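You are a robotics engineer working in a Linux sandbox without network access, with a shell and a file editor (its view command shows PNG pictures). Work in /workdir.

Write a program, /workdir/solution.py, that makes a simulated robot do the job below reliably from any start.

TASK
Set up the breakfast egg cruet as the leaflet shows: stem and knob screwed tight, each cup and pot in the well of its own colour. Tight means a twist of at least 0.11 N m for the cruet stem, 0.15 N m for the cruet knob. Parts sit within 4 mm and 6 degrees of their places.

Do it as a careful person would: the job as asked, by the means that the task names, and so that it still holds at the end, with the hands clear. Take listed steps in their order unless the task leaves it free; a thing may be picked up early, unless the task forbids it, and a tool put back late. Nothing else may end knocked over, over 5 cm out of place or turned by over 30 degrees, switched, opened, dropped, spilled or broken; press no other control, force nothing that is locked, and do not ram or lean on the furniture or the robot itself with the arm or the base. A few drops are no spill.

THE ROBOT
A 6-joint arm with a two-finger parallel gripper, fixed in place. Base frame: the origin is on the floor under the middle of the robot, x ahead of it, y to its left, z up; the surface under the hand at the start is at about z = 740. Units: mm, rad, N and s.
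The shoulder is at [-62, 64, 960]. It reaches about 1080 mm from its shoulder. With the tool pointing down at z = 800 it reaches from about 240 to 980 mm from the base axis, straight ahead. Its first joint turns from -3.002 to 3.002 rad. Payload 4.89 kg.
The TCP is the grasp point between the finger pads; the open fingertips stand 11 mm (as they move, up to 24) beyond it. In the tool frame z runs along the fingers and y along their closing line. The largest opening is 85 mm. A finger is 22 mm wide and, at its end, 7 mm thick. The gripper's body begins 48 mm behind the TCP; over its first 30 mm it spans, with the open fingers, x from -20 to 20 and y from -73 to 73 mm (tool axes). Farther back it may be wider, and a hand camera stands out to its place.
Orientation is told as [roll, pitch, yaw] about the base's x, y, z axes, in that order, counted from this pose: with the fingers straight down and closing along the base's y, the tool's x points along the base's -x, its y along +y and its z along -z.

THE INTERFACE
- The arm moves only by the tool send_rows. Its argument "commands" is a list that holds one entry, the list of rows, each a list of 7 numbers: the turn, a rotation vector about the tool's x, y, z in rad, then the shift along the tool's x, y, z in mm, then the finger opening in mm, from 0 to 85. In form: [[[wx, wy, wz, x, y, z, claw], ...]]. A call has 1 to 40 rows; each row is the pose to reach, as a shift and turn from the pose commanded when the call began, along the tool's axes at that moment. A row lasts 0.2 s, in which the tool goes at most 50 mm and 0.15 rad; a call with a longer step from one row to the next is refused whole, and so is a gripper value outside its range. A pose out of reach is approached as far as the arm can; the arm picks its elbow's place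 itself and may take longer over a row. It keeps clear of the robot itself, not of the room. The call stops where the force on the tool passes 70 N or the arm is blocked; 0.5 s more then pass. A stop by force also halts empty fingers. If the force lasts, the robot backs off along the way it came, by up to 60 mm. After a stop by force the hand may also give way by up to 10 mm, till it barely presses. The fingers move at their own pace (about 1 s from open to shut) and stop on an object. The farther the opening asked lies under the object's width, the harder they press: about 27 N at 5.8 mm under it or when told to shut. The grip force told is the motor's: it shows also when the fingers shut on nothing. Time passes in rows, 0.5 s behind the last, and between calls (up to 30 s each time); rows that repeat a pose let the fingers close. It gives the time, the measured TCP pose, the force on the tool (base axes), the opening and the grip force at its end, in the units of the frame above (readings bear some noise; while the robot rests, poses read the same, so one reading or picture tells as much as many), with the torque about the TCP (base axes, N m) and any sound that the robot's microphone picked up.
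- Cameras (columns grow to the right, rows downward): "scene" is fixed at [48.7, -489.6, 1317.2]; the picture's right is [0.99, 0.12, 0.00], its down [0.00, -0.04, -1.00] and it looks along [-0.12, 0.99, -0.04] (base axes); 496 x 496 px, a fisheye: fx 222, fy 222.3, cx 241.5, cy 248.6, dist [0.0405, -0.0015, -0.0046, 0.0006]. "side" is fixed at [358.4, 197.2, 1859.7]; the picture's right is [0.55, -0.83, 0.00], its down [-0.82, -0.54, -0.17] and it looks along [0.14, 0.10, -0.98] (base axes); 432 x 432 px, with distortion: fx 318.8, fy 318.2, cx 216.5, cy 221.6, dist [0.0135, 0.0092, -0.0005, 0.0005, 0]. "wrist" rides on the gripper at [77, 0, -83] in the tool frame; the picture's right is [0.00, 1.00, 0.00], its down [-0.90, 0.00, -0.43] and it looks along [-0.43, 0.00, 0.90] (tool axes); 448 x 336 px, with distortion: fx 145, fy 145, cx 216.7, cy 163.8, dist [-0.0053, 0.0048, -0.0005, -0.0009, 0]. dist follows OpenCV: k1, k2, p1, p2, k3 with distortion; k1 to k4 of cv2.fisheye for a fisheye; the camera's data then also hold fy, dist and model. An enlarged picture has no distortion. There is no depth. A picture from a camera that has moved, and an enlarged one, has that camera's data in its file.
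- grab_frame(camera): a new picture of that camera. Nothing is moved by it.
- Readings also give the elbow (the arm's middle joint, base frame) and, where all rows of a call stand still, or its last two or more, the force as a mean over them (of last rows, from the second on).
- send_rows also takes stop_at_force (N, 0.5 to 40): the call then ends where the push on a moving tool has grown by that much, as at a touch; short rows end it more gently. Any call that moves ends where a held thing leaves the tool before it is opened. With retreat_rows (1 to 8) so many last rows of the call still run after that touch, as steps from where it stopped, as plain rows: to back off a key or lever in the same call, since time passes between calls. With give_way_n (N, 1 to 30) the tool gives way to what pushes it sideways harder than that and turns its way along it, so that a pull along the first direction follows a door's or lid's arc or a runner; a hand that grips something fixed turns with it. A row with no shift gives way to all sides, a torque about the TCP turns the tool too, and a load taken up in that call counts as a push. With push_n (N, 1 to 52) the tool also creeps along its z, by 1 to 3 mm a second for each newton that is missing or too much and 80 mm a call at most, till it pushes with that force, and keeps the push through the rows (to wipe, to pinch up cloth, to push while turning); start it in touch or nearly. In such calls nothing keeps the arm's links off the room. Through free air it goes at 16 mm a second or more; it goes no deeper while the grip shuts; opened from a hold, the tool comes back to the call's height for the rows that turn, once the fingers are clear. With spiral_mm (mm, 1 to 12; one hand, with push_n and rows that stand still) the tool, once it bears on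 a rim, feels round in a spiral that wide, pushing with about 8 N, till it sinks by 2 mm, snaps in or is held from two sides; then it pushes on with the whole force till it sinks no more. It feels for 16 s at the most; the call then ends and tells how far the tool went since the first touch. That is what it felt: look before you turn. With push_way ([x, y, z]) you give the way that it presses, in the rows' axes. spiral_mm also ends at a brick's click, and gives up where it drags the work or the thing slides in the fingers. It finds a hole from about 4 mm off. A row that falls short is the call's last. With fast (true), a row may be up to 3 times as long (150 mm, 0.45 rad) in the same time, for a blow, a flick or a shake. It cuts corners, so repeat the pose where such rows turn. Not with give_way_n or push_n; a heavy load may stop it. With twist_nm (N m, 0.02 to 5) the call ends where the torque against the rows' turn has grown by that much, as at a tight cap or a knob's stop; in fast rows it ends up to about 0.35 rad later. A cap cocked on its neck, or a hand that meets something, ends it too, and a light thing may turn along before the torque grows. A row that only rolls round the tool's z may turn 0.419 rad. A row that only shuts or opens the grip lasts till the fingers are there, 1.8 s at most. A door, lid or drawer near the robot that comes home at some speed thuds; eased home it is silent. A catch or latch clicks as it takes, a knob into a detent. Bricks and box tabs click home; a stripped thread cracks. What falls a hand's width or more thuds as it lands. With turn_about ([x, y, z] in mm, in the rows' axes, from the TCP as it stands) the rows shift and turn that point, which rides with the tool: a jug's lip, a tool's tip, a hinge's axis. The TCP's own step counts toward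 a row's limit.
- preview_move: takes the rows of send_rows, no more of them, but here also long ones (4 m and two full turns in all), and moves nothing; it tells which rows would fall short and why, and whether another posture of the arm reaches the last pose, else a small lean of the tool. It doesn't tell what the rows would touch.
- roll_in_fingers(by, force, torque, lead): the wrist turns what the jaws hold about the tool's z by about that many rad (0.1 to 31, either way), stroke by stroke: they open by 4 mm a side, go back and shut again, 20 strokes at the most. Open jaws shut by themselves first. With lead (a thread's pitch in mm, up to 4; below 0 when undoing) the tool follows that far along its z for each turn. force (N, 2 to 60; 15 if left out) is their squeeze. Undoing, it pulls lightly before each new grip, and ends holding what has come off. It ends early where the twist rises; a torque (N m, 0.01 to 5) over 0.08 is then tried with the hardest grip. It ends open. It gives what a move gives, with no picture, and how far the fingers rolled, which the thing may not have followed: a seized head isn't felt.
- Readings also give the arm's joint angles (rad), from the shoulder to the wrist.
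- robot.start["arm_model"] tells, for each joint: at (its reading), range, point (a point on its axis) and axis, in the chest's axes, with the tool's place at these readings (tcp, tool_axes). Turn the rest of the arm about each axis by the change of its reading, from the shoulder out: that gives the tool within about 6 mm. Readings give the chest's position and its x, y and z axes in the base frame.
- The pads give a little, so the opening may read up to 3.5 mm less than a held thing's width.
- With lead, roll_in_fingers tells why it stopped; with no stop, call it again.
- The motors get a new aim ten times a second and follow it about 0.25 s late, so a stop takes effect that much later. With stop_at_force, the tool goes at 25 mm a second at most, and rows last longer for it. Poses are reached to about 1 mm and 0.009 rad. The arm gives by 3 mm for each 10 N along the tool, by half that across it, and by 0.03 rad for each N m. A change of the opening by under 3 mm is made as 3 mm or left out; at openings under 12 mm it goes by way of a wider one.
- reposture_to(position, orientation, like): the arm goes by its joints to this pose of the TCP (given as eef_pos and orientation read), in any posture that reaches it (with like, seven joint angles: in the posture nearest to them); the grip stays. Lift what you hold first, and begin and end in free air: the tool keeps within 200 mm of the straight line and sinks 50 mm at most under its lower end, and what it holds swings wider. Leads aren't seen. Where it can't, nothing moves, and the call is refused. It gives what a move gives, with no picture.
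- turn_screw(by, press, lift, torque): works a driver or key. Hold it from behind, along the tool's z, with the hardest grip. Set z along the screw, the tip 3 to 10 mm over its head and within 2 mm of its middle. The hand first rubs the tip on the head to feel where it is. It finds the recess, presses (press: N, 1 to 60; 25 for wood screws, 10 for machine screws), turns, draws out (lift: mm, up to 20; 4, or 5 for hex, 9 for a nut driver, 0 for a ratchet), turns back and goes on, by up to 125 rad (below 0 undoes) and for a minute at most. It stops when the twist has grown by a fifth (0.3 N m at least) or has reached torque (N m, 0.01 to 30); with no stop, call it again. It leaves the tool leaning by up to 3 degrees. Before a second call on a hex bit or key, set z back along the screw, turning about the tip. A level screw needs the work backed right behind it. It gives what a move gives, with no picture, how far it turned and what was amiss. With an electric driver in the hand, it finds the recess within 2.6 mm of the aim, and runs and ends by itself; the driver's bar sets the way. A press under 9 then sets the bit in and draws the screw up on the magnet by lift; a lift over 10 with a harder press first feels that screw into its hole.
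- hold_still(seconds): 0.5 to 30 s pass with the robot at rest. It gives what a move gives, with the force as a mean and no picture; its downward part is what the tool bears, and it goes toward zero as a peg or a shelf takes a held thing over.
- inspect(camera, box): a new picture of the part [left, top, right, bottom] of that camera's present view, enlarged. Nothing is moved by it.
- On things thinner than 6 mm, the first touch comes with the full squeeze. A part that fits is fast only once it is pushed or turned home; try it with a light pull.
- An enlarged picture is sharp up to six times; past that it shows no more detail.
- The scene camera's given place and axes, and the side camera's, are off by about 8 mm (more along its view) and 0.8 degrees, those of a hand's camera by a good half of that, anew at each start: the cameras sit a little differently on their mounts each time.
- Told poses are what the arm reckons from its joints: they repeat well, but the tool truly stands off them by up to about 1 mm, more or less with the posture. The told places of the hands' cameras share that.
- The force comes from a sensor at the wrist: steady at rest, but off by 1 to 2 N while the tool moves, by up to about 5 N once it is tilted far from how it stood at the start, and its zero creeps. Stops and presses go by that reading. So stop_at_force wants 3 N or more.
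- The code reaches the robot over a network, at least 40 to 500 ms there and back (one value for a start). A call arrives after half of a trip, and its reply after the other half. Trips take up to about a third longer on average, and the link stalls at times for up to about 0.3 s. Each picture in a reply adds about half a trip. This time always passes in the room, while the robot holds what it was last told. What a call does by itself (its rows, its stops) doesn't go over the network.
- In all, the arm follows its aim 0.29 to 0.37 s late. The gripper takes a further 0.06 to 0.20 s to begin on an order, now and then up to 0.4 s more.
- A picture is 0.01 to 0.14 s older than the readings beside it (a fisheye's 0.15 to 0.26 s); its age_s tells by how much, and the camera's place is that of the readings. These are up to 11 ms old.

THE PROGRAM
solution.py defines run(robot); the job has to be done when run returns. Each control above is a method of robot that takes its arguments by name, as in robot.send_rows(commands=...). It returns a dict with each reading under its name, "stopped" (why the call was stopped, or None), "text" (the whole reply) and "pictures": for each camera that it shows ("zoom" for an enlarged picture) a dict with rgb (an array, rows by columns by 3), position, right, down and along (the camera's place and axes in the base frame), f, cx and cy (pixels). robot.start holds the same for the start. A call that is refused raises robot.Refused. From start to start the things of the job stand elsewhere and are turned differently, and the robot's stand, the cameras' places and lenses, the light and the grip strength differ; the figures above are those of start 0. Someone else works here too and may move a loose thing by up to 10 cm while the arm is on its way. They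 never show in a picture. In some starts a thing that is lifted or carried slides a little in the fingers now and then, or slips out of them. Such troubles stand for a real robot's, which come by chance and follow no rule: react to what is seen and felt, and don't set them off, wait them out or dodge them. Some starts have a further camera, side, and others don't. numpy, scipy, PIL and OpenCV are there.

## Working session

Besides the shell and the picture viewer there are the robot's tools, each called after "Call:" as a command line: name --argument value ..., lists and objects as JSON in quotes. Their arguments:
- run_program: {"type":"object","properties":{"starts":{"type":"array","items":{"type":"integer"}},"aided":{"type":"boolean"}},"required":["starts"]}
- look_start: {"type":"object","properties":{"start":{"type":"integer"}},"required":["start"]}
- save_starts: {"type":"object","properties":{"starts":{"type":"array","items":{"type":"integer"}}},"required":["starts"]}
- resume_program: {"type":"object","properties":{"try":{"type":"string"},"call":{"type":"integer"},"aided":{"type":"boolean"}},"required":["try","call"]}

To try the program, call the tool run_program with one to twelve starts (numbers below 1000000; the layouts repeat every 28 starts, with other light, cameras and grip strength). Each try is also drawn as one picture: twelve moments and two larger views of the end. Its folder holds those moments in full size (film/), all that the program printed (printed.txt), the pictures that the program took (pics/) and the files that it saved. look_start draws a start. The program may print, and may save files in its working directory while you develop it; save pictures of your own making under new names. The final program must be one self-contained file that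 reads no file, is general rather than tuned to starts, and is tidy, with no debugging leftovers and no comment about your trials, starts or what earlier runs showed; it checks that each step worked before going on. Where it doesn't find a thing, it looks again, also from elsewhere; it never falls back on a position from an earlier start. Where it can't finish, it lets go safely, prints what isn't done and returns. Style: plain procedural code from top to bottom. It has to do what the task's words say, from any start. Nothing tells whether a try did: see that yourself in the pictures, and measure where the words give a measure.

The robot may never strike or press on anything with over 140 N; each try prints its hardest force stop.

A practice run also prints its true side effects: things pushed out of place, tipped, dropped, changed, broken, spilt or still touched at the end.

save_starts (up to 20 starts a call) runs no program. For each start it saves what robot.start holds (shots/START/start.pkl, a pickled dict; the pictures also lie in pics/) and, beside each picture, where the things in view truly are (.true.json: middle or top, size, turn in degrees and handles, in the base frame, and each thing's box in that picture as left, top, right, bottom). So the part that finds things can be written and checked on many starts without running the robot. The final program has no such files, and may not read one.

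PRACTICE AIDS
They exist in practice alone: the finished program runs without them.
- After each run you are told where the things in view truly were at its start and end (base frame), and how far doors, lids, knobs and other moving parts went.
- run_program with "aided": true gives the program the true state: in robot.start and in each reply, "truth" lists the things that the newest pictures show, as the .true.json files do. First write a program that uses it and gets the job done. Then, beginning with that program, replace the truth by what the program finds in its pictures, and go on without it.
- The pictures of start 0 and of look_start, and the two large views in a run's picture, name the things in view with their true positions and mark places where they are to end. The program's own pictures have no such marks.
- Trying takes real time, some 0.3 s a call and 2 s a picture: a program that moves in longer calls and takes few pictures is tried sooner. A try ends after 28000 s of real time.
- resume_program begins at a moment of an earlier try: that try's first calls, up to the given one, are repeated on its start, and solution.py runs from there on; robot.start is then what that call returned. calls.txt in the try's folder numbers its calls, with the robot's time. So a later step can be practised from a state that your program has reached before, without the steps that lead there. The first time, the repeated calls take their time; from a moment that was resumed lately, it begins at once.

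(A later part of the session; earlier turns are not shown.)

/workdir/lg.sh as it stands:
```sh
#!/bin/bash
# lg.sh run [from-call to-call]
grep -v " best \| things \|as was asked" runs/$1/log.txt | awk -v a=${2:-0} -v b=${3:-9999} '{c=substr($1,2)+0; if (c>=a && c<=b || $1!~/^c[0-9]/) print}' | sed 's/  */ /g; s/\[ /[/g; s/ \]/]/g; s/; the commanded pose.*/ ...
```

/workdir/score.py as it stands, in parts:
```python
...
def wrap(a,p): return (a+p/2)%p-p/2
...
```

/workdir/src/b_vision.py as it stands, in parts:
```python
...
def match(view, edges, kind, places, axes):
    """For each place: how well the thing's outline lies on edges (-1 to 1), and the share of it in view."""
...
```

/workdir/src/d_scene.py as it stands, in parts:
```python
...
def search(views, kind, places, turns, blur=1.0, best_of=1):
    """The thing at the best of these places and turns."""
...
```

```bash
cd /workdir && sed 's/\] \[[^]]*\]$/]/' runs/021_start60/log.txt | paste - - | sed 's/  */ /g; s/,//g'
```

```text
start [702.3 88.6 874.7] [0.003 -0.003 -2.0]	rx [702.4 88.5 874.7] [-0.004 0.002 -2.0]
rx [702.4 88.5 874.7] [-0.004 0.002 -2.0]	rx [702.4 88.5 874.7] [-0.004 0.002 -2.0]
rx [702.4 88.5 874.7] [-0.004 0.002 -2.0]	rx [702.4 88.5 874.7] [-0.004 0.002 -2.0]
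rx [702.5 88.4 874.8] [-0.016 0.0 -2.0]	rx [702.5 88.5 874.7] [-0.016 0.0 -2.0]
rx [702.5 88.5 874.8] [-0.016 0.0 -2.0]	rx [702.5 88.5 874.8] [-0.016 0.0 -2.0]
rx [702.5 88.5 874.8] [-0.016 0.0 -2.0]	rx [702.5 88.5 874.8] [-0.016 0.0 -2.0]
rx [702.5 88.5 874.7] [-0.016 0.0 -2.0]	ry [702.5 88.3 874.7] [-0.023 0.005 -2.0]
ry [702.5 88.3 874.8] [-0.023 0.005 -2.0]	ry [702.5 88.3 874.8] [-0.023 0.005 -2.0]
ry [702.5 88.3 874.8] [-0.023 0.005 -2.0]	ry [702.5 88.3 874.8] [-0.023 0.005 -2.0]
ry [702.5 88.3 874.8] [-0.023 0.005 -2.0]	ry [702.4 88.3 874.8] [-0.017 0.012 -2.0]
ry [702.5 88.2 874.8] [-0.025 0.017 -2.0]	ry [702.5 88.2 874.8] [-0.025 0.017 -2.0]
ry [702.5 88.2 874.8] [-0.025 0.017 -2.0]	ry [702.5 88.2 874.8] [-0.025 0.017 -2.0]
ry [702.5 88.2 874.8] [-0.025 0.017 -2.0]	x [702.5 88.2 874.8] [-0.025 0.017 -2.0]
x [702.9 88.7 874.9] [-0.025 0.017 -2.0]	x [702.7 89.4 874.8] [-0.021 0.025 -2.0]
x [702.7 89.2 874.9] [-0.019 0.025 -2.0]	x [702.7 89.2 874.9] [-0.019 0.025 -2.0]
x [702.7 89.2 874.9] [-0.019 0.025 -2.0]	x [703.5 89.7 874.8] [-0.019 0.025 -2.0]
x [703.5 89.7 874.8] [-0.019 0.025 -2.0]	x [703.5 89.7 874.8] [-0.019 0.025 -2.0]
x [703.5 89.7 874.8] [-0.019 0.025 -2.0]	x [703.0 90.9 874.8] [-0.019 0.025 -2.0]
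x [703.0 90.9 874.8] [-0.019 0.025 -2.0]	z [703.0 90.8 874.8] [-0.019 0.025 -2.0]
z [703.0 90.8 873.8] [-0.019 0.025 -2.0]	z [703.0 90.9 873.8] [-0.019 0.025 -2.0]
z [703.0 90.8 873.8] [-0.019 0.025 -2.0]	z [703.0 90.9 873.8] [-0.019 0.025 -2.0]
z [703.0 90.9 873.8] [-0.019 0.025 -2.0]	z [703.0 90.5 872.8] [-0.019 0.025 -2.0]
z [703.0 90.5 872.8] [-0.019 0.025 -2.0]	z [703.0 90.5 872.8] [-0.019 0.025 -2.0]
z [703.0 90.5 872.8] [-0.019 0.025 -2.0]	z [703.0 90.5 872.8] [-0.019 0.025 -2.0]
z [703.1 90.5 871.9] [-0.019 0.025 -2.0]	rx- [703.1 90.5 872.0] [-0.019 0.025 -2.0]
rx- [703.1 90.5 872.0] [-0.019 0.025 -2.0]	rx- [703.1 90.5 872.0] [-0.019 0.025 -2.0]
rx- [703.1 90.5 872.0] [-0.019 0.025 -2.0]	rx- [703.8 91.1 872.0] [-0.012 0.019 -2.0]
rx- [703.8 91.2 872.0] [-0.012 0.019 -2.0]	rx- [703.8 91.2 872.0] [-0.012 0.019 -2.0]
rx- [703.6 91.1 871.9] [-0.007 0.026 -2.0]	rx- [703.7 91.1 872.0] [-0.007 0.026 -2.0]
rx- [703.7 91.1 872.0] [-0.007 0.026 -2.0]	rx- [703.6 91.2 872.0] [0.0 0.021 -2.0]
rx- [703.6 91.2 872.0] [0.0 0.021 -2.0]	x- [703.6 91.2 872.0] [0.0 0.021 -2.0]
x- [702.9 90.7 871.6] [0.0 0.021 -2.0]	x- [702.9 90.7 871.7] [0.0 0.021 -2.0]
x- [703.1 89.8 872.0] [0.0 0.021 -2.0]	x- [703.1 89.8 872.0] [0.0 0.021 -2.0]
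x- [703.1 89.8 872.0] [0.0 0.021 -2.0]	x- [703.1 89.8 872.0] [0.0 0.021 -2.0]
x- [703.1 89.8 872.0] [0.0 0.021 -2.0]	x- [702.5 89.2 872.0] [0.0 0.021 -2.0]
x- [702.5 89.2 872.0] [0.0 0.021 -2.0]	x- [702.5 89.2 872.0] [0.0 0.021 -2.0]
x- [703.0 88.4 871.9] [0.0 0.021 -2.0]	up [702.0 87.8 892.1] [0.0 0.021 -2.0]
down [702.9 88.5 871.5] [-0.002 0.021 -2.0]	still [703.0 88.5 871.7] [0.0 0.021 -2.0]
up [702.1 87.8 892.3] [0.0 0.021 -2.0]	down [702.6 88.6 871.8] [-0.002 0.021 -2.0]
still [702.7 88.6 872.1] [0.0 0.021 -2.0]	up [702.7 88.5 892.0] [0.0 0.021 -2.0]
down [702.8 88.4 872.1] [-0.002 0.021 -2.0]	still [702.8 88.4 872.3] [0.0 0.021 -2.0]
up [702.7 88.6 891.9] [0.0 0.021 -2.0]	down [702.4 88.3 871.9] [-0.002 0.021 -2.0]
still [702.5 88.3 872.1] [0.0 0.021 -2.0]	
```

```bash
cd /workdir && for s in 60 63 65 68 69 71 72 76 77 79 80; do echo "$s F=$(grep -o 'finger_gap: [0-9.]* | gripper_force: [0-9.]*' runs/020_start$s/full.txt | awk '$5>15{k=int($2/3); if($5>m[k])m[k]=$5} END{for(k=0;k<20;k++) if(m[k]) printf "%d:%d ",k*3,m[k]}') eggs: $(grep 'closed egg' runs/020_start$s/log.txt | awk '{printf "%s ",$5}')"; done; ./lg.sh 020_start69 555 800 | cut -c1-170
```

```text
60 F=0:30 3:35 21:37 24:37 30:37 39:36 42:35 48:36  eggs: 42.00 41.20 41.20 
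63 F=0:30 3:35 6:36 21:37 24:37 30:37 39:36 42:36 48:36  eggs: 41.60 42.00 42.00 42.40 40.70 41.60 42.00 
65 F=0:33 3:38 21:40 24:40 30:40 39:40 48:39  eggs: 41.90 40.90 41.90 41.20 41.20 40.90 
68 F=0:20 3:23 6:25 21:25 24:25 30:25 39:25 42:24 48:25  eggs: 41.20 42.00 41.60 41.20 
69 F=0:34 3:39 21:42 24:42 30:42 36:41 39:39 48:41  eggs: 40.00 41.20 39.50 38.90 37.50 38.10 
71 F=0:23 3:26 21:28 24:28 30:28 39:28 48:28  eggs: 41.60 41.10 
72 F=0:20 3:22 6:23 21:24 24:24 30:24 39:23 42:24 48:23  eggs: 42.00 41.60 42.00 42.00 42.00 
76 F=0:31 3:36 6:37 21:38 24:38 30:38 39:38 48:37  eggs: 40.90 40.90 40.90 40.90 41.60 41.60 41.60 
77 F=0:24 3:27 21:29 24:28 30:29 39:28 42:29 48:29  eggs: 41.60 42.00 42.00 41.60 
79 F=0:27 3:31 6:32 21:33 24:33 30:33 39:33 42:32 48:32  eggs: 41.60 40.70 42.00 41.60 41.60 41.10 42.00 
80 F=0:27 3:32 6:33 18:17 21:34 24:34 30:34 39:33 42:33 48:34  eggs: 42.20 41.40 42.20 
c555 t1478 closed black pot 31.90 [-0.53 0.39 0.32 0 0] [0.5 -0.2 0.2] False 
c556 t1478 taken black pot <pot [618.5 179.6 739.8] yaw -169.7 s 0.81> [-0.69 -0.04 0] #100 | [0.5 0.4 0.2] tilt 0 yaw 60.0
c560 t1486 hold black pot 31.90 0.75 [0 -0.2 0] 0.70 [0 -0.2 0] #101 | [-0.1 0.4 0] tilt 0 yaw 23.0
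c561 t1486 board <base [498.8 -46.1 740] yaw 115.9 s 0.84> [0.06 -0.15 0] #102 | [0.2 0.1 0] tilt 0 yaw -64.0
c563 t1493 lowered black pot -0.42 [0.2 -0.13 -0.42 0 0] [0.2 -0.8 0] 31.90 
c567 t1498 seated black pot <pot [549.6 -150 749.3] yaw 115.9 s 0.86> [0.19 0.49 -0.73] 0.07 #103 | [0.4 0.1 0.7] tilt 0 yaw 23.0
c569 t1503 confirm egg <egg [794.6 -408.4 740.2] yaw 0.0 s 0.97> [0.66 0.38 0.17] [0.2 0.25 -0.38] #104 | [0.4 -0.6 0.1] tilt 0 yaw 72.0
c575 t1514 closed egg 40.00 [-0.44 -0.44 0.23 0 0] [-0.1 -0.8 0.7] False 
c576 t1514 taken egg <egg [794 -408.7 740.2] yaw 0.0 s 0.51> [0.35 -0.01 0] #105 | [1 -0.3 0.1] tilt 0 yaw 71.0
c580 t1525 hold egg 38.90 0.42 [0 -0.1 0] 0.53 [0 0.1 -0.7] SLID #106 | [-0.8 0.6 -0.3] tilt 2 yaw -81.0
c581 t1525 support blue cup <cup [568.7 -76.8 749.9] yaw 115.9 s 0.61> [-0.44 -0.23 -0.12] #107 | [0.3 0.8 0.1] tilt 0 yaw -180.0
c585 t1534 lowered egg 5.07 [-0.53 -0.28 5.07 0 0] [0.4 -0.5 0.6] 38.90 
c590 t1540 seated egg <egg [569.8 -76 778.6] yaw 116.0 s 0.67> [1.13 0.76 2.21] 3.66 #108 | [-1.4 -0.3 -2.2] tilt 0 yaw -82.0
c601 t1565 reviewed egg <egg [568.1 -77.5 775] yaw 115.9 s 0.93> [-0.56 -0.72 -1.37] 1.02 #109 | [0.2 -0.1 1.3] tilt 0 yaw -82.0
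c604 t1572 confirm egg <egg [734.9 -35.9 740.2] yaw 0.0 s 0.96> [0.12 0.42 0.17] [0.13 0.26 -0.39] #110 | [1.1 -0.1 0.1] tilt 0 yaw -161.0
c611 t1584 closed egg 41.20 [-0.7 0.3 0.13 0 0] [0 -0.7 0.2] False 
c612 t1584 taken egg <egg [734.6 -35.8 740.2] yaw 0.0 s 0.53> [0.28 -0.03 0] #111 | [1.4 -0.2 0.1] tilt 0 yaw -161.0
c616 t1593 hold egg 41.20 0.68 [0 -0.1 0] 0.51 [0 0 -0.6] #112 | [0.5 -0.6 -0.4] tilt 0 yaw 124.0
c617 t1593 support green cup <cup [518.2 28 749.9] yaw 115.9 s 0.59> [-0.31 0.17 -0.14] #113 | [-0.2 -1 0.1] tilt 0 yaw -36.0
c619 t1600 lowered egg 4.01 [0.03 -0.09 4.01 0 0] [0 -0.7 0.8] 41.20 
c624 t1605 seated egg <egg [518.8 26.8 774.6] yaw 115.9 s 0.85> [0.63 -1.24 -1.76] 0.94 #114 | [0.4 0.6 1.7] tilt 0 yaw 125.0
c627 t1614 confirm egg <egg [662.6 -530.3 740.2] yaw 0.0 s 0.96> [0.47 0.34 0.21] [0.17 0.27 -0.4] #115 | [0.4 -0.7 0.1] tilt 0 yaw 134.0
c634 t1626 closed egg 39.50 [0.11 -0.97 0.59 0 0] [0.4 0.3 0.2] False 
c635 t1626 taken egg <egg [662.2 -530.6 740.2] yaw 0.0 s 0.50> [0.05 -0.01 0] #116 | [-0.2 -0.4 0.1] tilt 0 yaw 134.0
c639 t1637 hold egg 38.40 0.48 [0 0 0] 0.44 [0 0 0.1] #117 | [1.1 0.1 -0.4] tilt 1 yaw -113.0
c640 t1637 support yellow cup <cup [478.8 -120.7 750] yaw 115.9 s 0.54> [-0.38 -0.58 -0.05] #118 | [1.2 0.7 0] tilt 0 yaw 161.0
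c644 t1646 lowered egg 3.66 [-0.12 0.26 3.66 0 0] [0.5 -0.6 0.3] 38.40 
c649 t1652 seated egg <egg [480.1 -121.1 775] yaw 115.9 s 0.53> [1.31 -0.36 -1.49] 2.04 #119 | [-0.3 0.5 1.4] tilt 0 yaw -112.0
c657 t1668 reviewed egg <egg [478.9 -120.5 775.3] yaw 115.9 s 0.71> [0.18 0.2 -1.11] 0.53 #120 | [0.2 0.7 1] tilt 0 yaw -112.0
c660 t1675 confirm egg <egg [393.8 -456.5 740] yaw 0.0 s 0.96> [0.26 0.5 0.04] [0.12 0.26 -0.39] #121 | [0.2 -0.5 0.3] tilt 0 yaw 80.0
c667 t1688 closed egg 38.90 [0.2 -0.17 0.36 0 0] [0.3 -0.5 0] False 
c667 t1688 BAD GRIP egg 38.90 None 
c677 t1709 close egg <egg [396.3 -456 738.9] yaw -169.8 s 0.80> 4.44 #122 | [-0.2 -0.3 1.5] tilt 0 yaw 80.0
c677 t1709 close2 egg #123 | [-0.2 -0.3 1.5] tilt 0 yaw 80.0
c677 t1709 close3 egg #124 | [-0.2 -0.3 1.5] tilt 0 yaw 80.0
c684 t1731 wide egg [394 -456.45 740] (0.64, array([395., -456., 768])) (0.6, array([402., -457., 764])) (0.6, array([401., -459., 763])) #125 | [-1 -0.8 0.4] tilt 0 yaw 
c692 t1758 wide egg [498.83 -326.14 740] (0.49, array([573., -290., 761])) (0.43, array([661., -296., 763])) (0.38, array([581., -290., 755])) #126 | [-93.6 169.9 42.6] t
c700 t1788 close egg <egg [568.9 -309.4 758.5] yaw 135.8 s 0.47> 94.45 #127 | [-109.2 169.6 47.7] tilt 0 yaw -112.0
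c700 t1788 close2 egg #128 | [-109.2 169.6 47.7] tilt 0 yaw -112.0
c700 t1788 close3 egg #129 | [-109.2 169.6 47.7] tilt 0 yaw -112.0
c702 t1798 confirm egg <egg [395.2 -456.1 740] yaw -169.8 s 0.35> [0.43 0.36 0] [0.14 0.25 -0.38] #130 | [-1.2 -0.9 0.3] tilt 0 yaw 80.0
c710 t1815 close egg <egg [393.1 -457.6 738.5] yaw -169.8 s 0.81> 1.67 #131 | [0.6 -0.1 1.8] tilt 0 yaw 80.0
c710 t1815 close2 egg #132 | [0.6 -0.1 1.8] tilt 0 yaw 80.0
c710 t1815 close3 egg #133 | [0.6 -0.1 1.8] tilt 0 yaw 80.0
c717 t1838 wide egg [394.81 -456.48 740] (0.63, array([393., -457., 767])) (0.61, array([401., -460., 763])) (0.57, array([402., -458., 764])) #134 | [1.5 0.5 0.8] tilt 0
c724 t1862 wide egg [498.83 -326.14 740] (0.43, array([578., -290., 753])) (0.41, array([583., -288., 759])) (0.41, array([574., -377., 762])) #135 | [-99.3 169.7 51] til
c732 t1892 close egg <egg [553.9 -273.2 759.4] yaw 49.8 s 0.44> 94.56 #136 | [-95.9 171.1 46.8] tilt 0 yaw -112.0
c732 t1892 close2 egg #137 | [-95.9 171.1 46.8] tilt 0 yaw -112.0
c732 t1892 close3 egg #138 | [-95.9 171.1 46.8] tilt 0 yaw -112.0
c734 t1902 confirm egg <egg [392.7 -457 740] yaw -169.8 s 0.46> [-0.63 0.1 0] [0.14 0.24 -0.39] #139 | [1.3 0 0.3] tilt 0 yaw 80.0
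c741 t1914 closed egg 37.50 [0.52 0.22 0.6 0 0] [0.4 -0.1 1.1] False 
c741 t1914 BAD GRIP egg 37.50 None 
c751 t1934 close egg <egg [397.7 -454.7 738.6] yaw -169.6 s 0.72> 6.23 #140 | [-0.9 -1 1.8] tilt 0 yaw 80.0
c751 t1934 close2 egg #141 | [-0.9 -1 1.8] tilt 0 yaw 80.0
c751 t1934 close3 egg #142 | [-0.9 -1 1.8] tilt 0 yaw 80.0
c758 t1957 wide egg [393.05 -456.61 740] (0.64, array([395., -456., 764])) (0.53, array([402., -457., 763])) (0.52, array([401., -460., 758])) #143 | [-1.2 -0.9 4.1] tilt
c765 t1983 wide egg [498.83 -326.14 740] (0.44, array([572., -290., 761])) (0.41, array([661., -296., 763])) (0.39, array([581., -290., 755])) #144 | [-93.4 170.3 42.5] t
c772 t2011 close egg <egg [556.3 -271.8 758.8] yaw 45.9 s 0.46> 93.41 #145 | [-97.1 171 46.8] tilt 0 yaw -112.0
c772 t2011 close2 egg #146 | [-97.1 171 46.8] tilt 0 yaw -112.0
c772 t2011 close3 egg #147 | [-97.1 171 46.8] tilt 0 yaw -112.0
c780 t2034 close egg <egg [643 -306.3 758] yaw 127.7 s 0.55> 93.71 #148 | [-96.9 211.4 47.8] tilt 0 yaw -82.0
c780 t2034 close2 egg #149 | [-96.9 211.4 47.8] tilt 0 yaw -82.0
c780 t2034 close3 egg #150 | [-96.9 211.4 47.8] tilt 0 yaw -82.0
c782 t2042 confirm egg <egg [397.9 -454.3 738.6] yaw -169.6 s 0.41> [0.19 0.49 0] [0.02 0.29 -0.44] #151 | [-1.1 -1.5 1.8] tilt 0 yaw 80.0
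c789 t2054 closed egg 38.10 [0.33 -0.36 0.9 0 0.01] [0.4 -0.5 -1] False 
c789 t2054 BAD GRIP egg 38.10 None 
c800 t2078 close egg <egg [394.3 -457.4 737.2] yaw -169.7 s 0.61> 2.02 #152 | [0.8 -0.7 3.1] tilt 0 yaw 79.0
c800 t2078 close2 egg #153 | [0.8 -0.7 3.1] tilt 0 yaw 79.0
c800 t2078 close3 egg #154 | [0.8 -0.7 3.1] tilt 0 yaw 79.0
```

```bash
cd /workdir && cat > t22.py <<'E'
import sys,ast,re,numpy as np
from score import wrap
for run in sys.argv[1:]:
    T={int(l.split(' ',1)[0]):ast.literal_eval(l.split(' ',1)[1]) for l in open(f'runs/{run}/truths.txt')}
    F={int(l.split(' ',1)[0]):l for l in open(f'runs/{run}/full.txt')}
    for l in open(f'runs/{run}/log.txt'):
        if 'lowered spoon' not in l: continue
        c=int(l.split()[0][1:]); 
        pos=np.array(ast.literal_eval(re.search(r'eef_pos: (\[.*?\])',F[c])[1])); ori=ast.literal_eval(re.search(r'orientation: (\[.*?\])',F[c])[1])
        sp=lambda k:[t for t in T[k] if t[0]=='egg spoon']
        if len(sp(c))<4: continue
        i=int(np.argmin([np.linalg.norm(np.array(t[1])+[0,0,50]-pos) for t in sp(c)]))
        b=[t for t in T[c] if t[0]=='cruet base'][0]
        seq=[]
        for k in range(c-22,c+7):
            if k in T and len(sp(k))==4:
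                t=sp(k)[i]; s='%d/%d/%d'%(t[1][2],t[2],wrap(t[3]-b[3],90))
                if not seq or seq[-1].split(':')[-1]!=s: seq.append(('%+d:'%(k-c))+s)
        from scipy.spatial.transform import Rotation as R
        A=R.from_euler('xyz',ori).as_matrix(); lean=np.degrees(np.arcsin(A[2,0]))
        print(run[4:],c,'h',l.split()[4],'lean %d'%lean,' '.join(seq[-7:]))
E
python3 t22.py 020_start65 020_start69 020_start72 020_start76 020_start63 020_start71 020_start60; grep -h -m2 "commanded pose" runs/020_start60/full.txt | grep -o "stopped.*" | cut -c1-300
```

```text
start65 554 h 7.77 lean 12 -5:921/0/-1 -4:921/1/0 -3:921/1/-1 -2:910/1/-1 -1:855/0/-1 +0:852/0/0 +1:844/0/0
start65 577 h 7.98 lean 12 -8:944/0/0 -5:921/0/0 -3:921/1/0 -2:911/1/0 -1:855/0/0 +0:852/1/0 +1:844/0/0
start65 600 h 7.95 lean 12 -5:921/0/0 -4:921/1/0 -3:920/0/0 -2:911/0/0 -1:854/0/0 +0:851/0/-1 +1:844/0/-3
start65 624 h 7.82 lean 12 -8:944/0/0 -5:921/1/0 -4:920/0/0 -2:911/0/0 -1:855/0/0 +0:852/1/0 +1:844/0/-4
start69 1122 h 8.28 lean 11 -7:986/0/0 -6:944/0/0 -3:921/1/0 -2:911/1/0 -1:855/0/1 +0:852/0/1 +1:844/0/1
start69 1143 h 8.68 lean 11 -9:1004/0/-42 -8:944/0/0 -5:921/1/0 -2:910/1/0 -1:854/1/0 +0:852/1/0 +1:844/0/0
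start69 1164 h 11.20 lean 11 -7:943/0/0 -4:918/1/0 -3:919/1/0 -2:920/1/0 -1:909/1/0 +0:853/1/0 +2:844/0/-5
start69 1188 h 7.91 lean 11 -8:944/0/1 -5:920/0/1 -3:920/1/0 -2:911/0/1 -1:854/0/1 +0:852/0/0 +1:844/0/-2
start72 467 h 7.62 lean 11 -8:944/0/0 -5:920/1/0 -4:921/1/0 -2:910/1/0 -1:855/1/0 +0:851/1/0 +1:844/0/2
start72 490 h 8.10 lean 11 -9:943/0/20 -8:943/0/0 -5:920/1/0 -2:911/1/0 -1:854/1/0 +0:852/1/0 +1:844/0/1
start72 548 h 37.58 lean -51 -4:890/0/16 -3:890/1/16 -2:879/1/16 -1:854/0/16 +0:850/1/17 +1:812/4/11 +2:812/0/6
start72 569 h 8.03 lean 12 -5:921/0/0 -4:921/1/0 -3:921/1/1 -2:911/1/0 -1:854/0/0 +0:852/0/0 +1:844/0/-4
start72 591 h 8.00 lean 11 -9:973/0/-13 -8:943/0/0 -5:920/0/0 -2:911/1/0 -1:854/0/0 +0:851/0/0 +1:844/0/-4
start76 749 h 38.27 lean -50 -6:913/1/8 -3:890/1/8 -2:880/1/8 -1:854/1/8 +0:851/1/7 +1:812/0/-21 +2:812/0/-26
start76 770 h 8.13 lean 12 -5:921/1/0 -4:921/0/1 -3:921/0/0 -2:911/1/0 -1:855/0/0 +0:852/0/0 +1:844/0/-2
start76 791 h 8.16 lean 10 -9:942/0/14 -8:944/0/0 -5:921/1/0 -2:911/1/0 -1:855/0/0 +0:852/1/0 +1:844/0/1
start76 814 h 8.14 lean 11 -8:945/0/0 -5:920/0/0 -4:921/1/0 -2:911/0/0 -1:855/0/0 +0:852/1/0 +1:844/0/1
start76 838 h 8.11 lean 0 -9:943/0/-12 -8:944/0/0 -5:921/0/0 -2:911/0/0 -1:855/0/0 +0:852/0/0 +1:844/0/0
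start63 952 h 51.83 lean -49 -8:901/22/13 -7:907/2/16 -4:906/2/16 -1:896/3/16 +0:880/2/16 +2:928/2/16 +6:906/2/16
start63 961 h 38.26 lean -49 -9:880/2/16 -7:928/2/16 -3:906/2/16 -2:896/3/16 -1:870/2/16 +0:867/2/16 +1:812/0/-21
start63 982 h 68.16 lean 12 -7:973/0/42 -6:945/0/0 -3:921/1/0 +0:912/1/-1 +2:944/1/-1 +3:944/1/0 +6:921/1/0
start63 991 h 70.13 lean 12 -6:944/1/0 -3:921/1/0 -2:920/1/0 -1:921/1/-1 +0:914/1/0 +2:944/1/0 +6:921/1/0
start63 1000 h 70.36 lean 12 -7:944/1/0 -3:921/1/0 -1:920/1/-1 +0:914/1/-1 +2:944/1/0 +3:944/1/-1 +6:920/1/0
start63 1010 h 7.25 lean 12 -8:944/1/0 -7:944/1/-1 -4:920/1/0 -2:911/1/0 -1:855/1/0 +0:851/1/0 +1:844/0/0
start63 1033 h 7.90 lean 11 -8:943/0/0 -5:921/1/0 -3:920/1/0 -2:912/1/0 -1:854/1/0 +0:852/1/0 +1:844/0/0
start63 1056 h 7.45 lean 11 -5:920/1/1 -4:921/0/0 -3:920/0/0 -2:911/1/1 -1:855/1/1 +0:851/1/1 +1:844/0/-2
start63 1079 h 8.17 lean 11 -8:944/0/0 -5:921/0/0 -4:920/0/0 -2:910/0/0 -1:855/1/0 +0:852/1/0 +1:844/0/-3
start71 1221 h 7.86 lean 11 -8:944/0/0 -5:921/0/0 -3:920/0/-1 -2:911/0/0 -1:855/0/0 +0:852/0/0 +1:844/0/0
start71 1242 h 23.48 lean 11 -8:945/0/6 -7:944/0/-1 -4:921/1/-1 -2:922/1/-1 -1:911/0/-1 +0:868/1/-1 +2:861/17/-16
start71 1336 h 7.78 lean 11 -5:920/0/0 -4:920/1/0 -3:921/0/0 -2:911/0/0 -1:855/0/0 +0:852/1/0 +1:844/0/-3
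start60 1164 h 7.77 lean 11 -9:974/0/0 -8:944/0/0 -5:920/1/0 -2:911/1/0 -1:855/0/0 +0:851/0/0 +1:844/0/0
start60 1188 h 7.77 lean 0 -8:940/1/0 -5:918/1/0 -3:919/1/0 -2:908/1/-1 -1:852/1/-1 +0:849/1/0 +1:844/0/-1
start60 1211 h 8.19 lean 11 -5:921/0/1 -4:921/1/1 -3:920/1/1 -2:911/1/1 -1:855/1/0 +0:852/1/1 +1:844/0/-2
stopped in row 17: the force on the tool changed by as much as was asked; the commanded pose now lies on the row's line, as far along as the tool got
stopped in row 7: the force on the tool changed by as much as was asked; the commanded pose now lies on the row's line, as far along as the tool got
```

```bash
cd /workdir && cat > t23.py <<'E'
import sys,ast,numpy as np
def track(run,name,a,b):
    last=None
    for l in open(f'runs/{run}/truths.txt'):
        k=int(l.split(' ',1)[0])
        if a<=k<=b:
            t=[x[1:] for x in ast.literal_eval(l.split(' ',1)[1]) if x[0]==name]
            if t!=last: print('  ',k,t); last=t
if __name__=='__main__': track(sys.argv[1],sys.argv[2],int(sys.argv[3]),int(sys.argv[4]))
E
./lg.sh 020_start63 288 322 | cut -c1-160; python3 t23.py 020_start63 "pepper pot" 280 303;  ./lg.sh 020_start68 160 185 | cut -c1-160; python3 t23.py 020_start68 "red egg cup" 150 172; ./lg.sh 020_start76 76 100 | cut -c1-160; python3 t23.py 020_start76 "spoon ring" 70 87; sed -n 293,301p runs/020_start63/calls.txt
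```

```text
c289 t877 lowered white pot -0.42 [0.68 -0.29 -0.42 0 0] [0.4 1.5 0.1] 32.10 
c293 t882 seated white pot <pot [620.6 294.5 748.9] yaw 46.7 s 0.83> [1.07 -0.31 -1.12] 0.09 #46 | [-0.6 -0.5 1.1] tilt 0 yaw 101.0
c295 t887 confirm black pot <pot [426.2 470.8 739.9] yaw 0.0 s 0.66> [-0.3 0.54 -0.15] [-0.18 -0.2 0.19] #47 | [0.8 0.2 0.1] tilt 0 yaw 49.0
c301 t899 closed black pot 0.00 [0.03 0.08 0.05 0 0] [0.2 1.4 0.6] False 
c301 t899 BAD GRIP black pot 0.00 None 
c312 t923 close black pot <pot [448.2 421.2 739.6] yaw 90.0 s 0.75> 1.00 #48 | [0.2 0.2 0.4] tilt 0 yaw 49.0
c312 t923 close2 black pot #49 | [0.2 0.2 0.4] tilt 0 yaw 49.0
c312 t923 close3 black pot #50 | [0.2 0.2 0.4] tilt 0 yaw 49.0
c314 t933 confirm black pot <pot [447.5 420.9 739.8] yaw 90.0 s 0.69> [-0.29 0.16 -0.18] [-0.19 -0.17 0.17] #51 | [0.5 0.1 0.2] tilt 0 yaw 49.0
c321 t946 closed black pot 31.20 [-0.42 0.46 -0.52 0.01 0] [1 0.7 0.5] False 
c322 t946 taken black pot <pot [447.1 421.4 739.8] yaw 90.0 s 0.82> [0.02 0.13 0] #52 | [-0.1 0.6 0.2] tilt 0 yaw 49.0
   280 [([427.0, 471.0, 770.0], 0, 49.0)]
   296 [([448.0, 422.0, 770.0], 0, 48.0)]
   299 [([448.0, 421.0, 770.0], 0, 49.0)]
c161 t590 tighten knob [-0.1 -0.3 0.3] 25.20 stopped in row 3: the torque grew by the amount asked
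c165 t598 confirm red cup <cup [375.4 329.3 739.7] yaw 0.0 s 0.71> [-0.01 0.33 -0.3] [-0.36 0.8 -0.22] #19 | [0.6 0.7 0.3] tilt 0 yaw 64.0
c170 t608 closed red cup 0.00 [0.25 0.03 -0.26 0 0.01] [-0.1 -0.5 0.5] False 
c170 t608 BAD GRIP red cup 0.00 None 
c180 t631 close red cup <cup [319.8 300.5 738.4] yaw -10.3 s 0.54> 1.09 #20 | [-0.4 0.8 1.6] tilt 0 yaw 65.0
c180 t631 close2 red cup #21 | [-0.4 0.8 1.6] tilt 0 yaw 65.0
c180 t631 close3 red cup #22 | [-0.4 0.8 1.6] tilt 0 yaw 65.0
   150 [([376.0, 330.0, 763.0], 0, 64.0)]
   166 [([322.0, 302.0, 763.0], 0, 65.0)]
   167 [([319.0, 301.0, 763.0], 0, 65.0)]
c78 t274 confirm ring <ring [870.5 269.8 739.5] yaw 0.0 s 0.73> [0.41 -0.13 -0.53] [-0.02 0.35 -0.53] #5 | [-1.5 0.2 0.5] tilt 0 yaw -35.0
c85 t287 closed ring 0.00 [0.03 0.2 0.06 0 0] [-0.3 -1 -0.4] False 
c85 t287 BAD GRIP ring 0.00 None 
c95 t310 close ring <ring [924.2 241.5 739.4] yaw -110.5 s 0.89> 0.61 #6 | [-1.2 0.6 0.6] tilt 0 yaw -39.0
c95 t310 close2 ring #7 | [-1.2 0.6 0.6] tilt 0 yaw -39.0
c95 t310 close3 ring #8 | [-1.2 0.6 0.6] tilt 0 yaw -39.0
c97 t317 confirm ring <ring [924.5 241.7 739.5] yaw -110.5 s 0.68> [0.19 0.34 -0.55] [-0.02 0.34 -0.52] #9 | [-1.5 0.3 0.5] tilt 0 yaw -39.0
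   70 [([869.0, 270.0, 750.0], 0, -35.0)]
   79 [([923.0, 242.0, 750.0], 0, -39.0)]
293 881.8 s inspect
294 886.8 s send_rows
295 887.1 s inspect
296 889.9 s send_rows
297 891.3 s send_rows
298 892.7 s send_rows
299 895.8 s send_rows
300 897.2 s send_rows
301 899.2 s send_rows
```

```bash
cd /workdir && ./lg.sh 020_start79 480 600 | grep -v reviewed | cut -c1-160; grep " best " runs/020_start79/log.txt | awk '{c=substr($1,2)+0; if(c>=480&&c<=600) print}' | sed 's/  */ /g' ; ./lg.sh 020_start68 375 400 | cut -c1-160
```

```text
c480 t1176 closed egg 42.00 [0.66 0 0.2 0 0] [-0.9 1.8 -0.1] False 
c482 t1180 !! send_rows out of reach, approached as far as the arm can: row 7 (row 7: the arm would meet the robot's body; short by 24.0 mm and 0.105 rad) 
c483 t1181 !! send_rows out of reach, approached as far as the arm can: row 1 (row 1: the arm would meet the robot's body; short by 20.0 mm and 0.0 rad) 
c484 t1182 !! send_rows out of reach, approached as far as the arm can: row 3 (row 3: the arm would meet the robot's body; short by 20.0 mm and 0.0 rad) 
c485 t1183 !! send_rows out of reach, approached as far as the arm can: row 3 (row 3: the arm would meet the robot's body; short by 19.0 mm and 0.0 rad) 
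c486 t1184 !! send_rows out of reach, approached as far as the arm can: row 1 (row 1: the arm would meet the robot's body; short by 3.0 mm and 0.0 rad) 
c495 t1202 close egg <egg [293.8 210.7 764.2] yaw 19.5 s 0.54> 94.13 #86 | [1.9 1.3 -1.3] tilt 112 yaw -99.0
c495 t1202 close2 egg #87 | [1.9 1.3 -1.3] tilt 112 yaw -99.0
c495 t1202 close3 egg #88 | [1.9 1.3 -1.3] tilt 112 yaw -99.0
c502 t1225 wide egg [345.61 246.64 740] (0.83, array([304., 186., 762])) (0.56, array([301., 191., 771])) (0.55, array([302., 188., 758])) #89 | [0.6 -0.5 -0.8]
c510 t1256 close egg <egg [287.4 207.3 767.1] yaw 39.3 s 0.87> 103.41 #90 | [0.5 -0.4 0.3] tilt 112 yaw -99.0
c510 t1256 close2 egg #91 | [0.5 -0.4 0.3] tilt 112 yaw -99.0
c510 t1256 close3 egg #92 | [0.5 -0.4 0.3] tilt 112 yaw -99.0
c510 t1256 STUCK egg there is no clear way for the arm 
c514 t1271 board <base [470.8 325.1 740] yaw 65.0 s 0.83> [0.68 -0.2 0] #93 | [-0.8 -0.1 0] tilt 0 yaw 65.0
c526 t1277 board <base [470.2 324.9 740] yaw 64.8 s 0.87> [-0.59 -0.23 0] #94 | [-0.2 0.1 0] tilt 0 yaw 65.0
c539 t1284 board <base [469.5 325.6 740] yaw 64.9 s 0.83> [-0.78 0.65 0] #95 | [0.5 -0.6 0] tilt 0 yaw 65.0
c551 t1292 confirm egg <egg [287 207.6 767.3] yaw 39.5 s 0.73> [-0.34 0.36 0.15] [0.09 0.26 -0.33] #106 | [0.8 -0.8 0.1] tilt 112 yaw -99.0
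c558 t1302 closed egg 41.60 [0.44 -0.62 -0.13 0 0.01] [-0.6 0.3 0.2] False 
c562 t1313 hold egg 41.60 0.70 [0 0.2 0] 0.64 [0 0.2 0.2] #107 | [-0.4 0.2 0.7] tilt 7 yaw -112.0
c566 t1322 lowered egg -0.04 [-0.34 -0.16 -0.04 0 0] [0.3 2.6 1.1] 41.60 
c577 t1344 close egg <egg [301.7 487.9 739.2] yaw -110.5 s 0.96> 0.64 #108 | [0.6 0.3 1.1] tilt 0 yaw -112.0
c577 t1344 close2 egg #109 | [0.6 0.3 1.1] tilt 0 yaw -112.0
c577 t1344 close3 egg #110 | [0.6 0.3 1.1] tilt 0 yaw -112.0
c579 t1352 confirm egg <egg [301.2 488 740.2] yaw -110.5 s 0.94> [-0.25 0.23 0.23] [0.12 0.22 -0.27] #111 | [0.8 0 0.1] tilt 0 yaw -112.0
c586 t1364 closed egg 41.60 [-0.24 -0.9 0.47 0 0] [0.3 -0.4 0.1] False 
c587 t1364 taken egg <egg [301 487.5 740.2] yaw -110.5 s 0.73> [0.55 0.2 0] #112 | [0 0.5 0.1] tilt 0 yaw -113.0
c591 t1372 hold egg 41.60 0.35 [0 0 0] 0.88 [0 -0.1 1.3] SLID #113 | [0.6 0.2 0.6] tilt 1 yaw -150.0
c592 t1372 support green cup <cup [399 294.2 749.6] yaw 64.9 s 0.58> [0.55 -0.5 -0.17] #114 | [1 -0.2 0.4] tilt 0 yaw 37.0
c596 t1380 lowered egg 2.75 [0.07 -0.11 2.75 0 0] [0.7 -0.2 0.9] 41.60 
c481 t1178 best 5.57 [322.03 489.04 785.57 0.79 0.49] 
c510 t1256 best 12.72 [309.23 180.6 772.17 -0.88 -0.91] 
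c549 t1284 best 12.72 [309.23 180.6 772.17 -0.88 -0.91] 
c551 t1292 best 12.72 [308.96 181.02 772.33 -0.88 -0.91] 
c559 t1305 best -1.69 [295.52 481.17 773.14 0.82 0.9 ] 
c562 t1313 best -1.69 [295.64 481.06 773.14 0.82 0.9 ] 
c577 t1344 best 17.93 [301.48 487.77 777.8 0.82 0. ] 
c579 t1352 best 17.93 [301.24 488. 778.03 0.82 0. ] 
c588 t1366 best 8.94 [398.19 294.54 814.59 0.16 0. ] 
c592 t1372 best 8.94 [398.73 294.11 815.75 0.16 0. ] 
c376 t1014 seated egg <egg [564.8 388.8 776.9] yaw 47.2 s 0.98> [-0.68 -0.33 0.44] 0.42 #69 | [0.4 0.1 -0.6] tilt 0 yaw -150.0
c379 t1023 confirm egg <egg [889.8 -12.1 740.2] yaw 0.0 s 0.95> [0.05 0.81 0.15] [0.1 0.27 -0.4] #70 | [1.2 1.1 0.1] tilt 0 yaw 25.0
c384 t1033 closed egg 42.00 [0.42 -0.26 0.75 0 0] [-0.7 0.3 -0.6] False 
c385 t1033 taken egg <egg [889.5 -12.4 740.2] yaw 0.0 s 0.93> [0.3 0.02 0] #71 | [0.5 0.4 0.1] tilt 0 yaw 26.0
c389 t1044 hold egg 41.60 0.97 [0 0 0] 0.91 [0 0 -0.3] #72 | [0.3 1.1 -0.3] tilt 1 yaw 60.0
c390 t1044 support green cup <cup [486.4 303.1 750] yaw 47.2 s 0.28> [0.19 -0.31 -0.01] #73 | [0.6 -0.1 0] tilt 0 yaw -52.0
c390 t1044 STUCK egg the green cup is not where it was 
c392 t1050 hold egg 41.60 0.76 [0 0 0] 0.75 [0 0.1 -0.6] #74 | [0.4 1.5 0] tilt 1 yaw 75.0
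c396 t1059 lowered egg 0.25 [0.64 -0.13 0.25 0 0] [-0.3 -0.3 0.5] 41.60 
```

```bash
cd /workdir && ./lg.sh 020_start79 440 481 | cut -c1-170;  grep " best " runs/020_start79/log.txt | awk '{c=substr($1,2)+0; if(c>=440&&c<=481) print}' | sed 's/  */ /g'; grep "^48[1-7] " runs/020_start79/full.txt | sed 's/wrist_force.*finger_gap/gap/; s/| joint angles/ja/; s/elbow.*chest axes[^|]*//' | cut -c1-420
```

```text
c442 t1100 confirm egg <egg [884.4 35.7 740.1] yaw 0.0 s 0.96> [0.13 0.8 0.13] [0.09 0.27 -0.35] #76 | [0.6 -0.7 0.2] tilt 0 yaw 6.0
c449 t1110 closed egg 40.70 [-0.56 -0.06 0.07 0 0] [0.3 0.1 0.9] False 
c450 t1110 taken egg <egg [884.2 35.5 740.1] yaw 0.0 s 0.88> [0.17 0.02 0] #77 | [0.8 -0.5 0.2] tilt 0 yaw 6.0
c454 t1122 hold egg 40.70 0.80 [0 0 0] 0.74 [0 0 -0.1] #78 | [0.2 -0.1 0] tilt 4 yaw 22.0
c455 t1122 support green cup <cup [399.2 294.4 749.8] yaw 65.0 s 0.60> [-1.14 0.46 -0.18] #79 | [0.8 -0.4 0.2] tilt 0 yaw 37.0
c459 t1130 lowered egg 4.61 [0.69 -0.07 4.61 0 0.01] [-0.1 -0.6 0.7] 40.70 
c464 t1135 seated egg <egg [398.8 293.7 775.2] yaw 65.0 s 0.51> [-0.35 -0.72 -1.15] 1.70 #80 | [1.6 -2 1.1] tilt 25 yaw 21.0
c472 t1153 reviewed egg <egg [399.4 293.5 776.4] yaw 65.0 s 0.36> [0.21 -0.87 0.07] 0.51 #81 | [0.6 -2.3 -0.1] tilt 25 yaw 21.0
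c472 t1153 close egg <egg [398.3 301.9 778.1] yaw 63.0 s 0.91> 24.63 #82 | [0.2 0.5 0.7] tilt 25 yaw 21.0
c472 t1153 close2 egg #83 | [0.2 0.5 0.7] tilt 25 yaw 21.0
c472 t1153 close3 egg #84 | [0.2 0.5 0.7] tilt 25 yaw 21.0
c475 t1167 confirm egg <egg [398 301.8 778.3] yaw 62.9 s 0.90> [-0.23 -0.12 0.13] [0.01 0.29 -0.37] #85 | [0.4 0.7 0.6] tilt 25 yaw 21.0
c480 t1176 closed egg 42.00 [0.66 0 0.2 0 0] [-0.9 1.8 -0.1] False 
c442 t1100 best 17.93 [884.36 35.66 777.93 -0.13 0. ] 
c451 t1112 best 8.92 [399.94 293.76 814.37 0.13 -0. ] 
c455 t1122 best 8.92 [398.81 294.17 814.19 0.13 -0. ] 
c472 t1153 best 4.97 [398.1 283.62 819.9 1.44 0.91] 
c475 t1167 best 6.79 [397.84 283.5 819.9 1.44 0.91] 
c481 t1178 best 5.57 [322.03 489.04 785.57 0.79 0.49] 
481 send_rows {'commands': (7, [-0.0, -0.0, 0.0, -21.25, -0.15, -16.66, 0.0]), 'stop_at_force': 12.0} -> time_s: 1177.6 | eef_pos: [398.5, 283.4, 847.1] | orientation: [0.005, -0.904, 1.438] | gap: 42.0 | gripper_force: 32.3 ja: [-0.127, 0.223, 0.0, 2.644, 2.868, 0.667, -1.567] | 
482 send_rows {'commands': (20, [0.43, 0.4, 0.5, -101.31, 102.19, 167.28, 0.0])} -> time_s: 1179.8 | eef_pos: [344.7, 241.1, 867.0] | orientation: [0.005, -0.9, 1.431] | gap: 42.0 | gripper_force: 32.0 ja: [-0.328, -0.155, 0.0, 2.768, 2.374, 0.695, -1.874] | 
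483 send_rows {'commands': (18, [0.42, 0.4, 0.5, -116.63, 55.92, 217.13, 0.0])} -> time_s: 1180.7 | eef_pos: [344.6, 241.0, 866.9] | orientation: [0.007, -0.9, 1.431] | gap: 42.0 | gripper_force: 32.6 ja: [-0.328, -0.154, 0.0, 2.768, 2.374, 0.695, -1.876] | 
484 send_rows {'commands': (20, [0.42, 0.4, 0.5, -116.78, 55.4, 217.27, 0.0])} -> time_s: 1182.0 | eef_pos: [344.6, 241.0, 866.8] | orientation: [-0.007, -0.902, 1.442] | gap: 42.0 | gripper_force: 32.1 ja: [-0.332, -0.155, 0.0, 2.773, 2.381, 0.691, -1.881] | 
485 send_rows {'commands': (20, [0.42, 0.4, 0.5, -116.81, 55.77, 217.14, 0.0])} -> time_s: 1183.4 | eef_pos: [343.8, 240.0, 866.3] | orientation: [0.007, -0.899, 1.431] | gap: 42.0 | gripper_force: 32.0 ja: [-0.333, -0.161, 0.0, 2.77, 2.361, 0.696, -1.885] | 
486 send_rows {'commands': (20, [0.0, -0.0, -0.0, 52.82, -0.29, 42.0, 0.0]), 'stop_at_force': 4.0} -> time_s: 1184.2 | eef_pos: [343.9, 240.0, 866.4] | orientation: [0.007, -0.9, 1.431] | gap: 42.0 | gripper_force: 32.0 ja: [-0.333, -0.161, 0.0, 2.77, 2.361, 0.696, -1.885] | 
487 send_rows {'commands': (2, [0.0, 0.0, 0.0, 0.0, 0.0, 0.0, 52.0])} -> time_s: 1185.5 | eef_pos: [343.9, 240.0, 866.4] | orientation: [0.007, -0.9, 1.431] | gap: 51.9 | gripper_force: 0.0 ja: [-0.333, -0.161, 0.0, 2.77, 2.361, 0.696, -1.885] | 
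```

```bash
cd /workdir && cat > t24.py <<'E'
import re,glob,sys,numpy as np,collections
D=collections.defaultdict(list)
for f in sorted(glob.glob('runs/%s_*/log.txt'%sys.argv[1])):
    for l in open(f):
        m=re.match(r'c(\d+) t\d+ (seated|reviewed|support|confirm|taken) (?:\w+ )?(\w+) <(\w+) \[.*?\] yaw \S+ s (\S+)> \[(.*?)\] *(\S+)? ?.*?(#\d+)(?:.*true-seen \[(.*?)\] tilt (\d+))?',l)
        if m:
            d=np.array(m[6].split(),float); e=np.linalg.norm(np.array(m[9].split(),float)) if m[9] else np.nan
            try: t=float(m[7])
            except: t=0
            D[m[2],m[3]].append((float(m[5]),np.linalg.norm(d),t,e,f[14:16]+m[8],m[10]))
for k in sorted(D):
    v=sorted(D[k]); s=np.array([x[0] for x in v])
    print(k,len(v),'pct',np.percentile(s,[10,50,90]).round(2),'low:',' '.join('%.2f(%s d%.0f t%.0f e%.0f)'%(x[0],x[4],x[1],x[2],x[3]) for x in v[:5]))
E
python3 t24.py 020
```

```text
('confirm', 'cup') 53 pct [0.56 0.66 0.71] low: 0.54(72#29 d1 t0 e1) 0.55(71#98 d1 t0 e2) 0.55(65#37 d1 t0 e1) 0.56(65#42 d0 t0 e1) 0.56(72#32 d1 t0 e1)
('confirm', 'egg') 55 pct [0.76 0.95 0.96] low: 0.35(69#130 d1 t0 e2) 0.37(63#178 d2 t0 e4) 0.41(69#151 d1 t0 e3) 0.46(69#139 d1 t0 e1) 0.73(79#106 d1 t0 e1)
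('confirm', 'knob') 24 pct [0.67 0.82 0.88] low: 0.30(77#23 d1 t0 enan) 0.31(77#19 d1 t0 enan) 0.67(69#24 d0 t0 enan) 0.68(79#23 d0 t0 enan) 0.69(79#19 d0 t0 enan)
('confirm', 'pot') 40 pct [0.56 0.67 0.83] low: 0.01(69#76 d6 t0 e94) 0.53(71#191 d1 t0 e1) 0.54(65#62 d1 t0 e1) 0.55(79#66 d1 t0 e0) 0.56(76#87 d1 t0 e1)
('confirm', 'ring') 15 pct [0.69 0.79 0.84] low: 0.68(76#9 d1 t0 e2) 0.68(77#5 d1 t0 e1) 0.71(63#5 d1 t0 e1) 0.73(76#5 d1 t0 e2) 0.76(60#5 d1 t0 e1)
('confirm', 'spoon') 13 pct [0.35 0.62 0.75] low: 0.34(77#151 d7 t0 e206) 0.35(77#186 d4 t0 e213) 0.35(77#166 d5 t0 e212) 0.37(77#178 d1 t0 e213) 0.37(63#202 d5 t0 e6)
('confirm', 'stem') 12 pct [0.61 0.66 0.69] low: 0.61(69#1 d0 t0 enan) 0.61(68#1 d1 t0 enan) 0.62(72#1 d1 t0 enan) 0.63(65#1 d0 t0 enan) 0.66(71#1 d0 t0 enan)
('reviewed', 'cup') 100 pct [0.24 0.64 0.74] low: 0.20(60#108 d1 t0 e7) 0.22(71#54 d1 t1 e54) 0.22(80#66 d1 t1 e150) 0.22(71#78 d1 t0 e54) 0.23(65#48 d0 t1 e99)
('reviewed', 'egg') 86 pct [0.6  0.77 0.93] low: 0.35(69#233 d0 t0 e100) 0.36(69#184 d0 t0 e100) 0.36(65#69 d1 t0 e130) 0.36(79#81 d1 t1 e2) 0.37(63#90 d0 t0 e99)
('reviewed', 'knob') 21 pct [0.6  0.68 0.79] low: 0.56(60#105 d1 t0 enan) 0.58(71#51 d1 t1 enan) 0.60(71#131 d1 t0 enan) 0.61(71#249 d1 t1 enan) 0.63(63#234 d1 t0 enan)
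('reviewed', 'pot') 39 pct [0.58 0.68 0.74] low: 0.34(60#72 d1 t0 e78) 0.37(60#174 d1 t0 e78) 0.58(68#139 d1 t1 e1) 0.58(77#212 d1 t1 e1) 0.58(76#166 d1 t1 e1)
('reviewed', 'ring') 25 pct [0.54 0.57 0.64] low: 0.48(60#104 d1 t0 e0) 0.52(71#130 d1 t1 e1) 0.54(68#42 d1 t1 e1) 0.54(63#233 d1 t1 e1) 0.54(76#159 d1 t1 e1)
('reviewed', 'spoon') 53 pct [0.25 0.51 0.59] low: 0.14(77#119 d1 t0 enan) 0.16(60#220 d0 t0 enan) 0.17(80#209 d0 t0 enan) 0.18(77#140 d0 t0 enan) 0.19(79#139 d0 t0 enan)
('reviewed', 'stem') 25 pct [0.49 0.58 0.66] low: 0.46(60#103 d1 t0 enan) 0.46(60#231 d1 t0 enan) 0.48(71#49 d1 t1 enan) 0.50(79#96 d1 t0 enan) 0.51(76#158 d1 t0 enan)
('seated', 'cup') 36 pct [0.62 0.72 0.78] low: 0.59(77#50 d0 t2 e1) 0.61(65#41 d2 t1 e1) 0.62(65#56 d1 t1 e2) 0.62(80#118 d2 t1 e1) 0.62(72#18 d2 t1 e3)
('seated', 'egg') 38 pct [0.83 0.94 0.97] low: 0.51(79#80 d1 t2 e3) 0.53(69#119 d2 t2 e2) 0.67(69#108 d3 t4 e3) 0.82(68#96 d2 t3 e1) 0.84(72#70 d1 t0 e1)
('seated', 'pot') 21 pct [0.76 0.81 0.86] low: 0.72(65#61 d1 t1 e2) 0.73(79#65 d1 t0 e1) 0.76(79#70 d1 t0 e1) 0.77(69#88 d1 t0 e1) 0.79(77#65 d1 t0 e1)
('seated', 'ring') 11 pct [0.67 0.69 0.71] low: 0.67(80#9 d1 t0 e2) 0.67(65#22 d1 t1 e1) 0.67(71#9 d2 t1 e2) 0.68(79#9 d1 t0 e1) 0.69(76#13 d1 t1 e1)
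('seated', 'spoon') 37 pct [0.44 0.56 0.67] low: 0.16(80#208 d0 t0 enan) 0.21(71#213 d0 t1 enan) 0.42(63#216 d1 t0 enan) 0.43(65#115 d1 t0 enan) 0.45(65#111 d1 t1 enan)
('support', 'cup') 39 pct [0.47 0.54 0.61] low: 0.28(68#73 d0 t0 e1) 0.42(65#93 d0 t0 e1) 0.45(77#107 d2 t0 e1) 0.47(71#199 d1 t0 e2) 0.47(72#74 d1 t0 e1)
('support', 'ring') 41 pct [0.5  0.59 0.67] low: 0.47(69#243 d1 t0 e1) 0.48(71#208 d1 t0 e1) 0.49(79#128 d1 t0 e0) 0.50(65#106 d0 t0 e1) 0.50(79#132 d0 t0 e1)
('taken', 'cup') 50 pct [0.5  0.57 0.63] low: 0.47(65#33 d0 t0 e0) 0.47(76#59 d1 t0 e0) 0.48(63#23 d0 t0 e1) 0.48(65#43 d0 t0 e1) 0.50(63#38 d0 t0 e1)
('taken', 'egg') 44 pct [0.69 0.88 0.96] low: 0.50(69#116 d0 t0 e0) 0.51(69#105 d0 t0 e1) 0.53(65#91 d0 t0 e1) 0.53(69#111 d0 t0 e1) 0.67(65#88 d0 t0 e1)
('taken', 'knob') 16 pct [0.66 0.7  0.76] low: 0.61(60#43 d0 t0 enan) 0.64(79#33 d1 t0 enan) 0.67(71#11 d0 t0 enan) 0.68(79#11 d0 t0 enan) 0.68(72#11 d0 t0 enan)
('taken', 'pot') 29 pct [0.64 0.82 0.93] low: 0.43(79#67 d0 t0 e1) 0.50(60#188 d0 t0 e1) 0.51(65#63 d0 t0 e1) 0.67(72#43 d0 t0 e2) 0.67(68#61 d0 t0 e1)
('taken', 'ring') 14 pct [0.74 0.82 0.84] low: 0.67(65#14 d1 t0 e1) 0.73(65#19 d0 t0 e1) 0.75(80#6 d0 t0 e1) 0.75(60#6 d0 t0 e1) 0.77(60#11 d0 t0 e1)
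('taken', 'stem') 12 pct [0.61 0.68 0.76] low: 0.52(60#2 d0 t0 enan) 0.61(72#2 d0 t0 enan) 0.63(65#2 d0 t0 enan) 0.65(80#2 d0 t0 enan) 0.67(68#2 d0 t0 enan)
```

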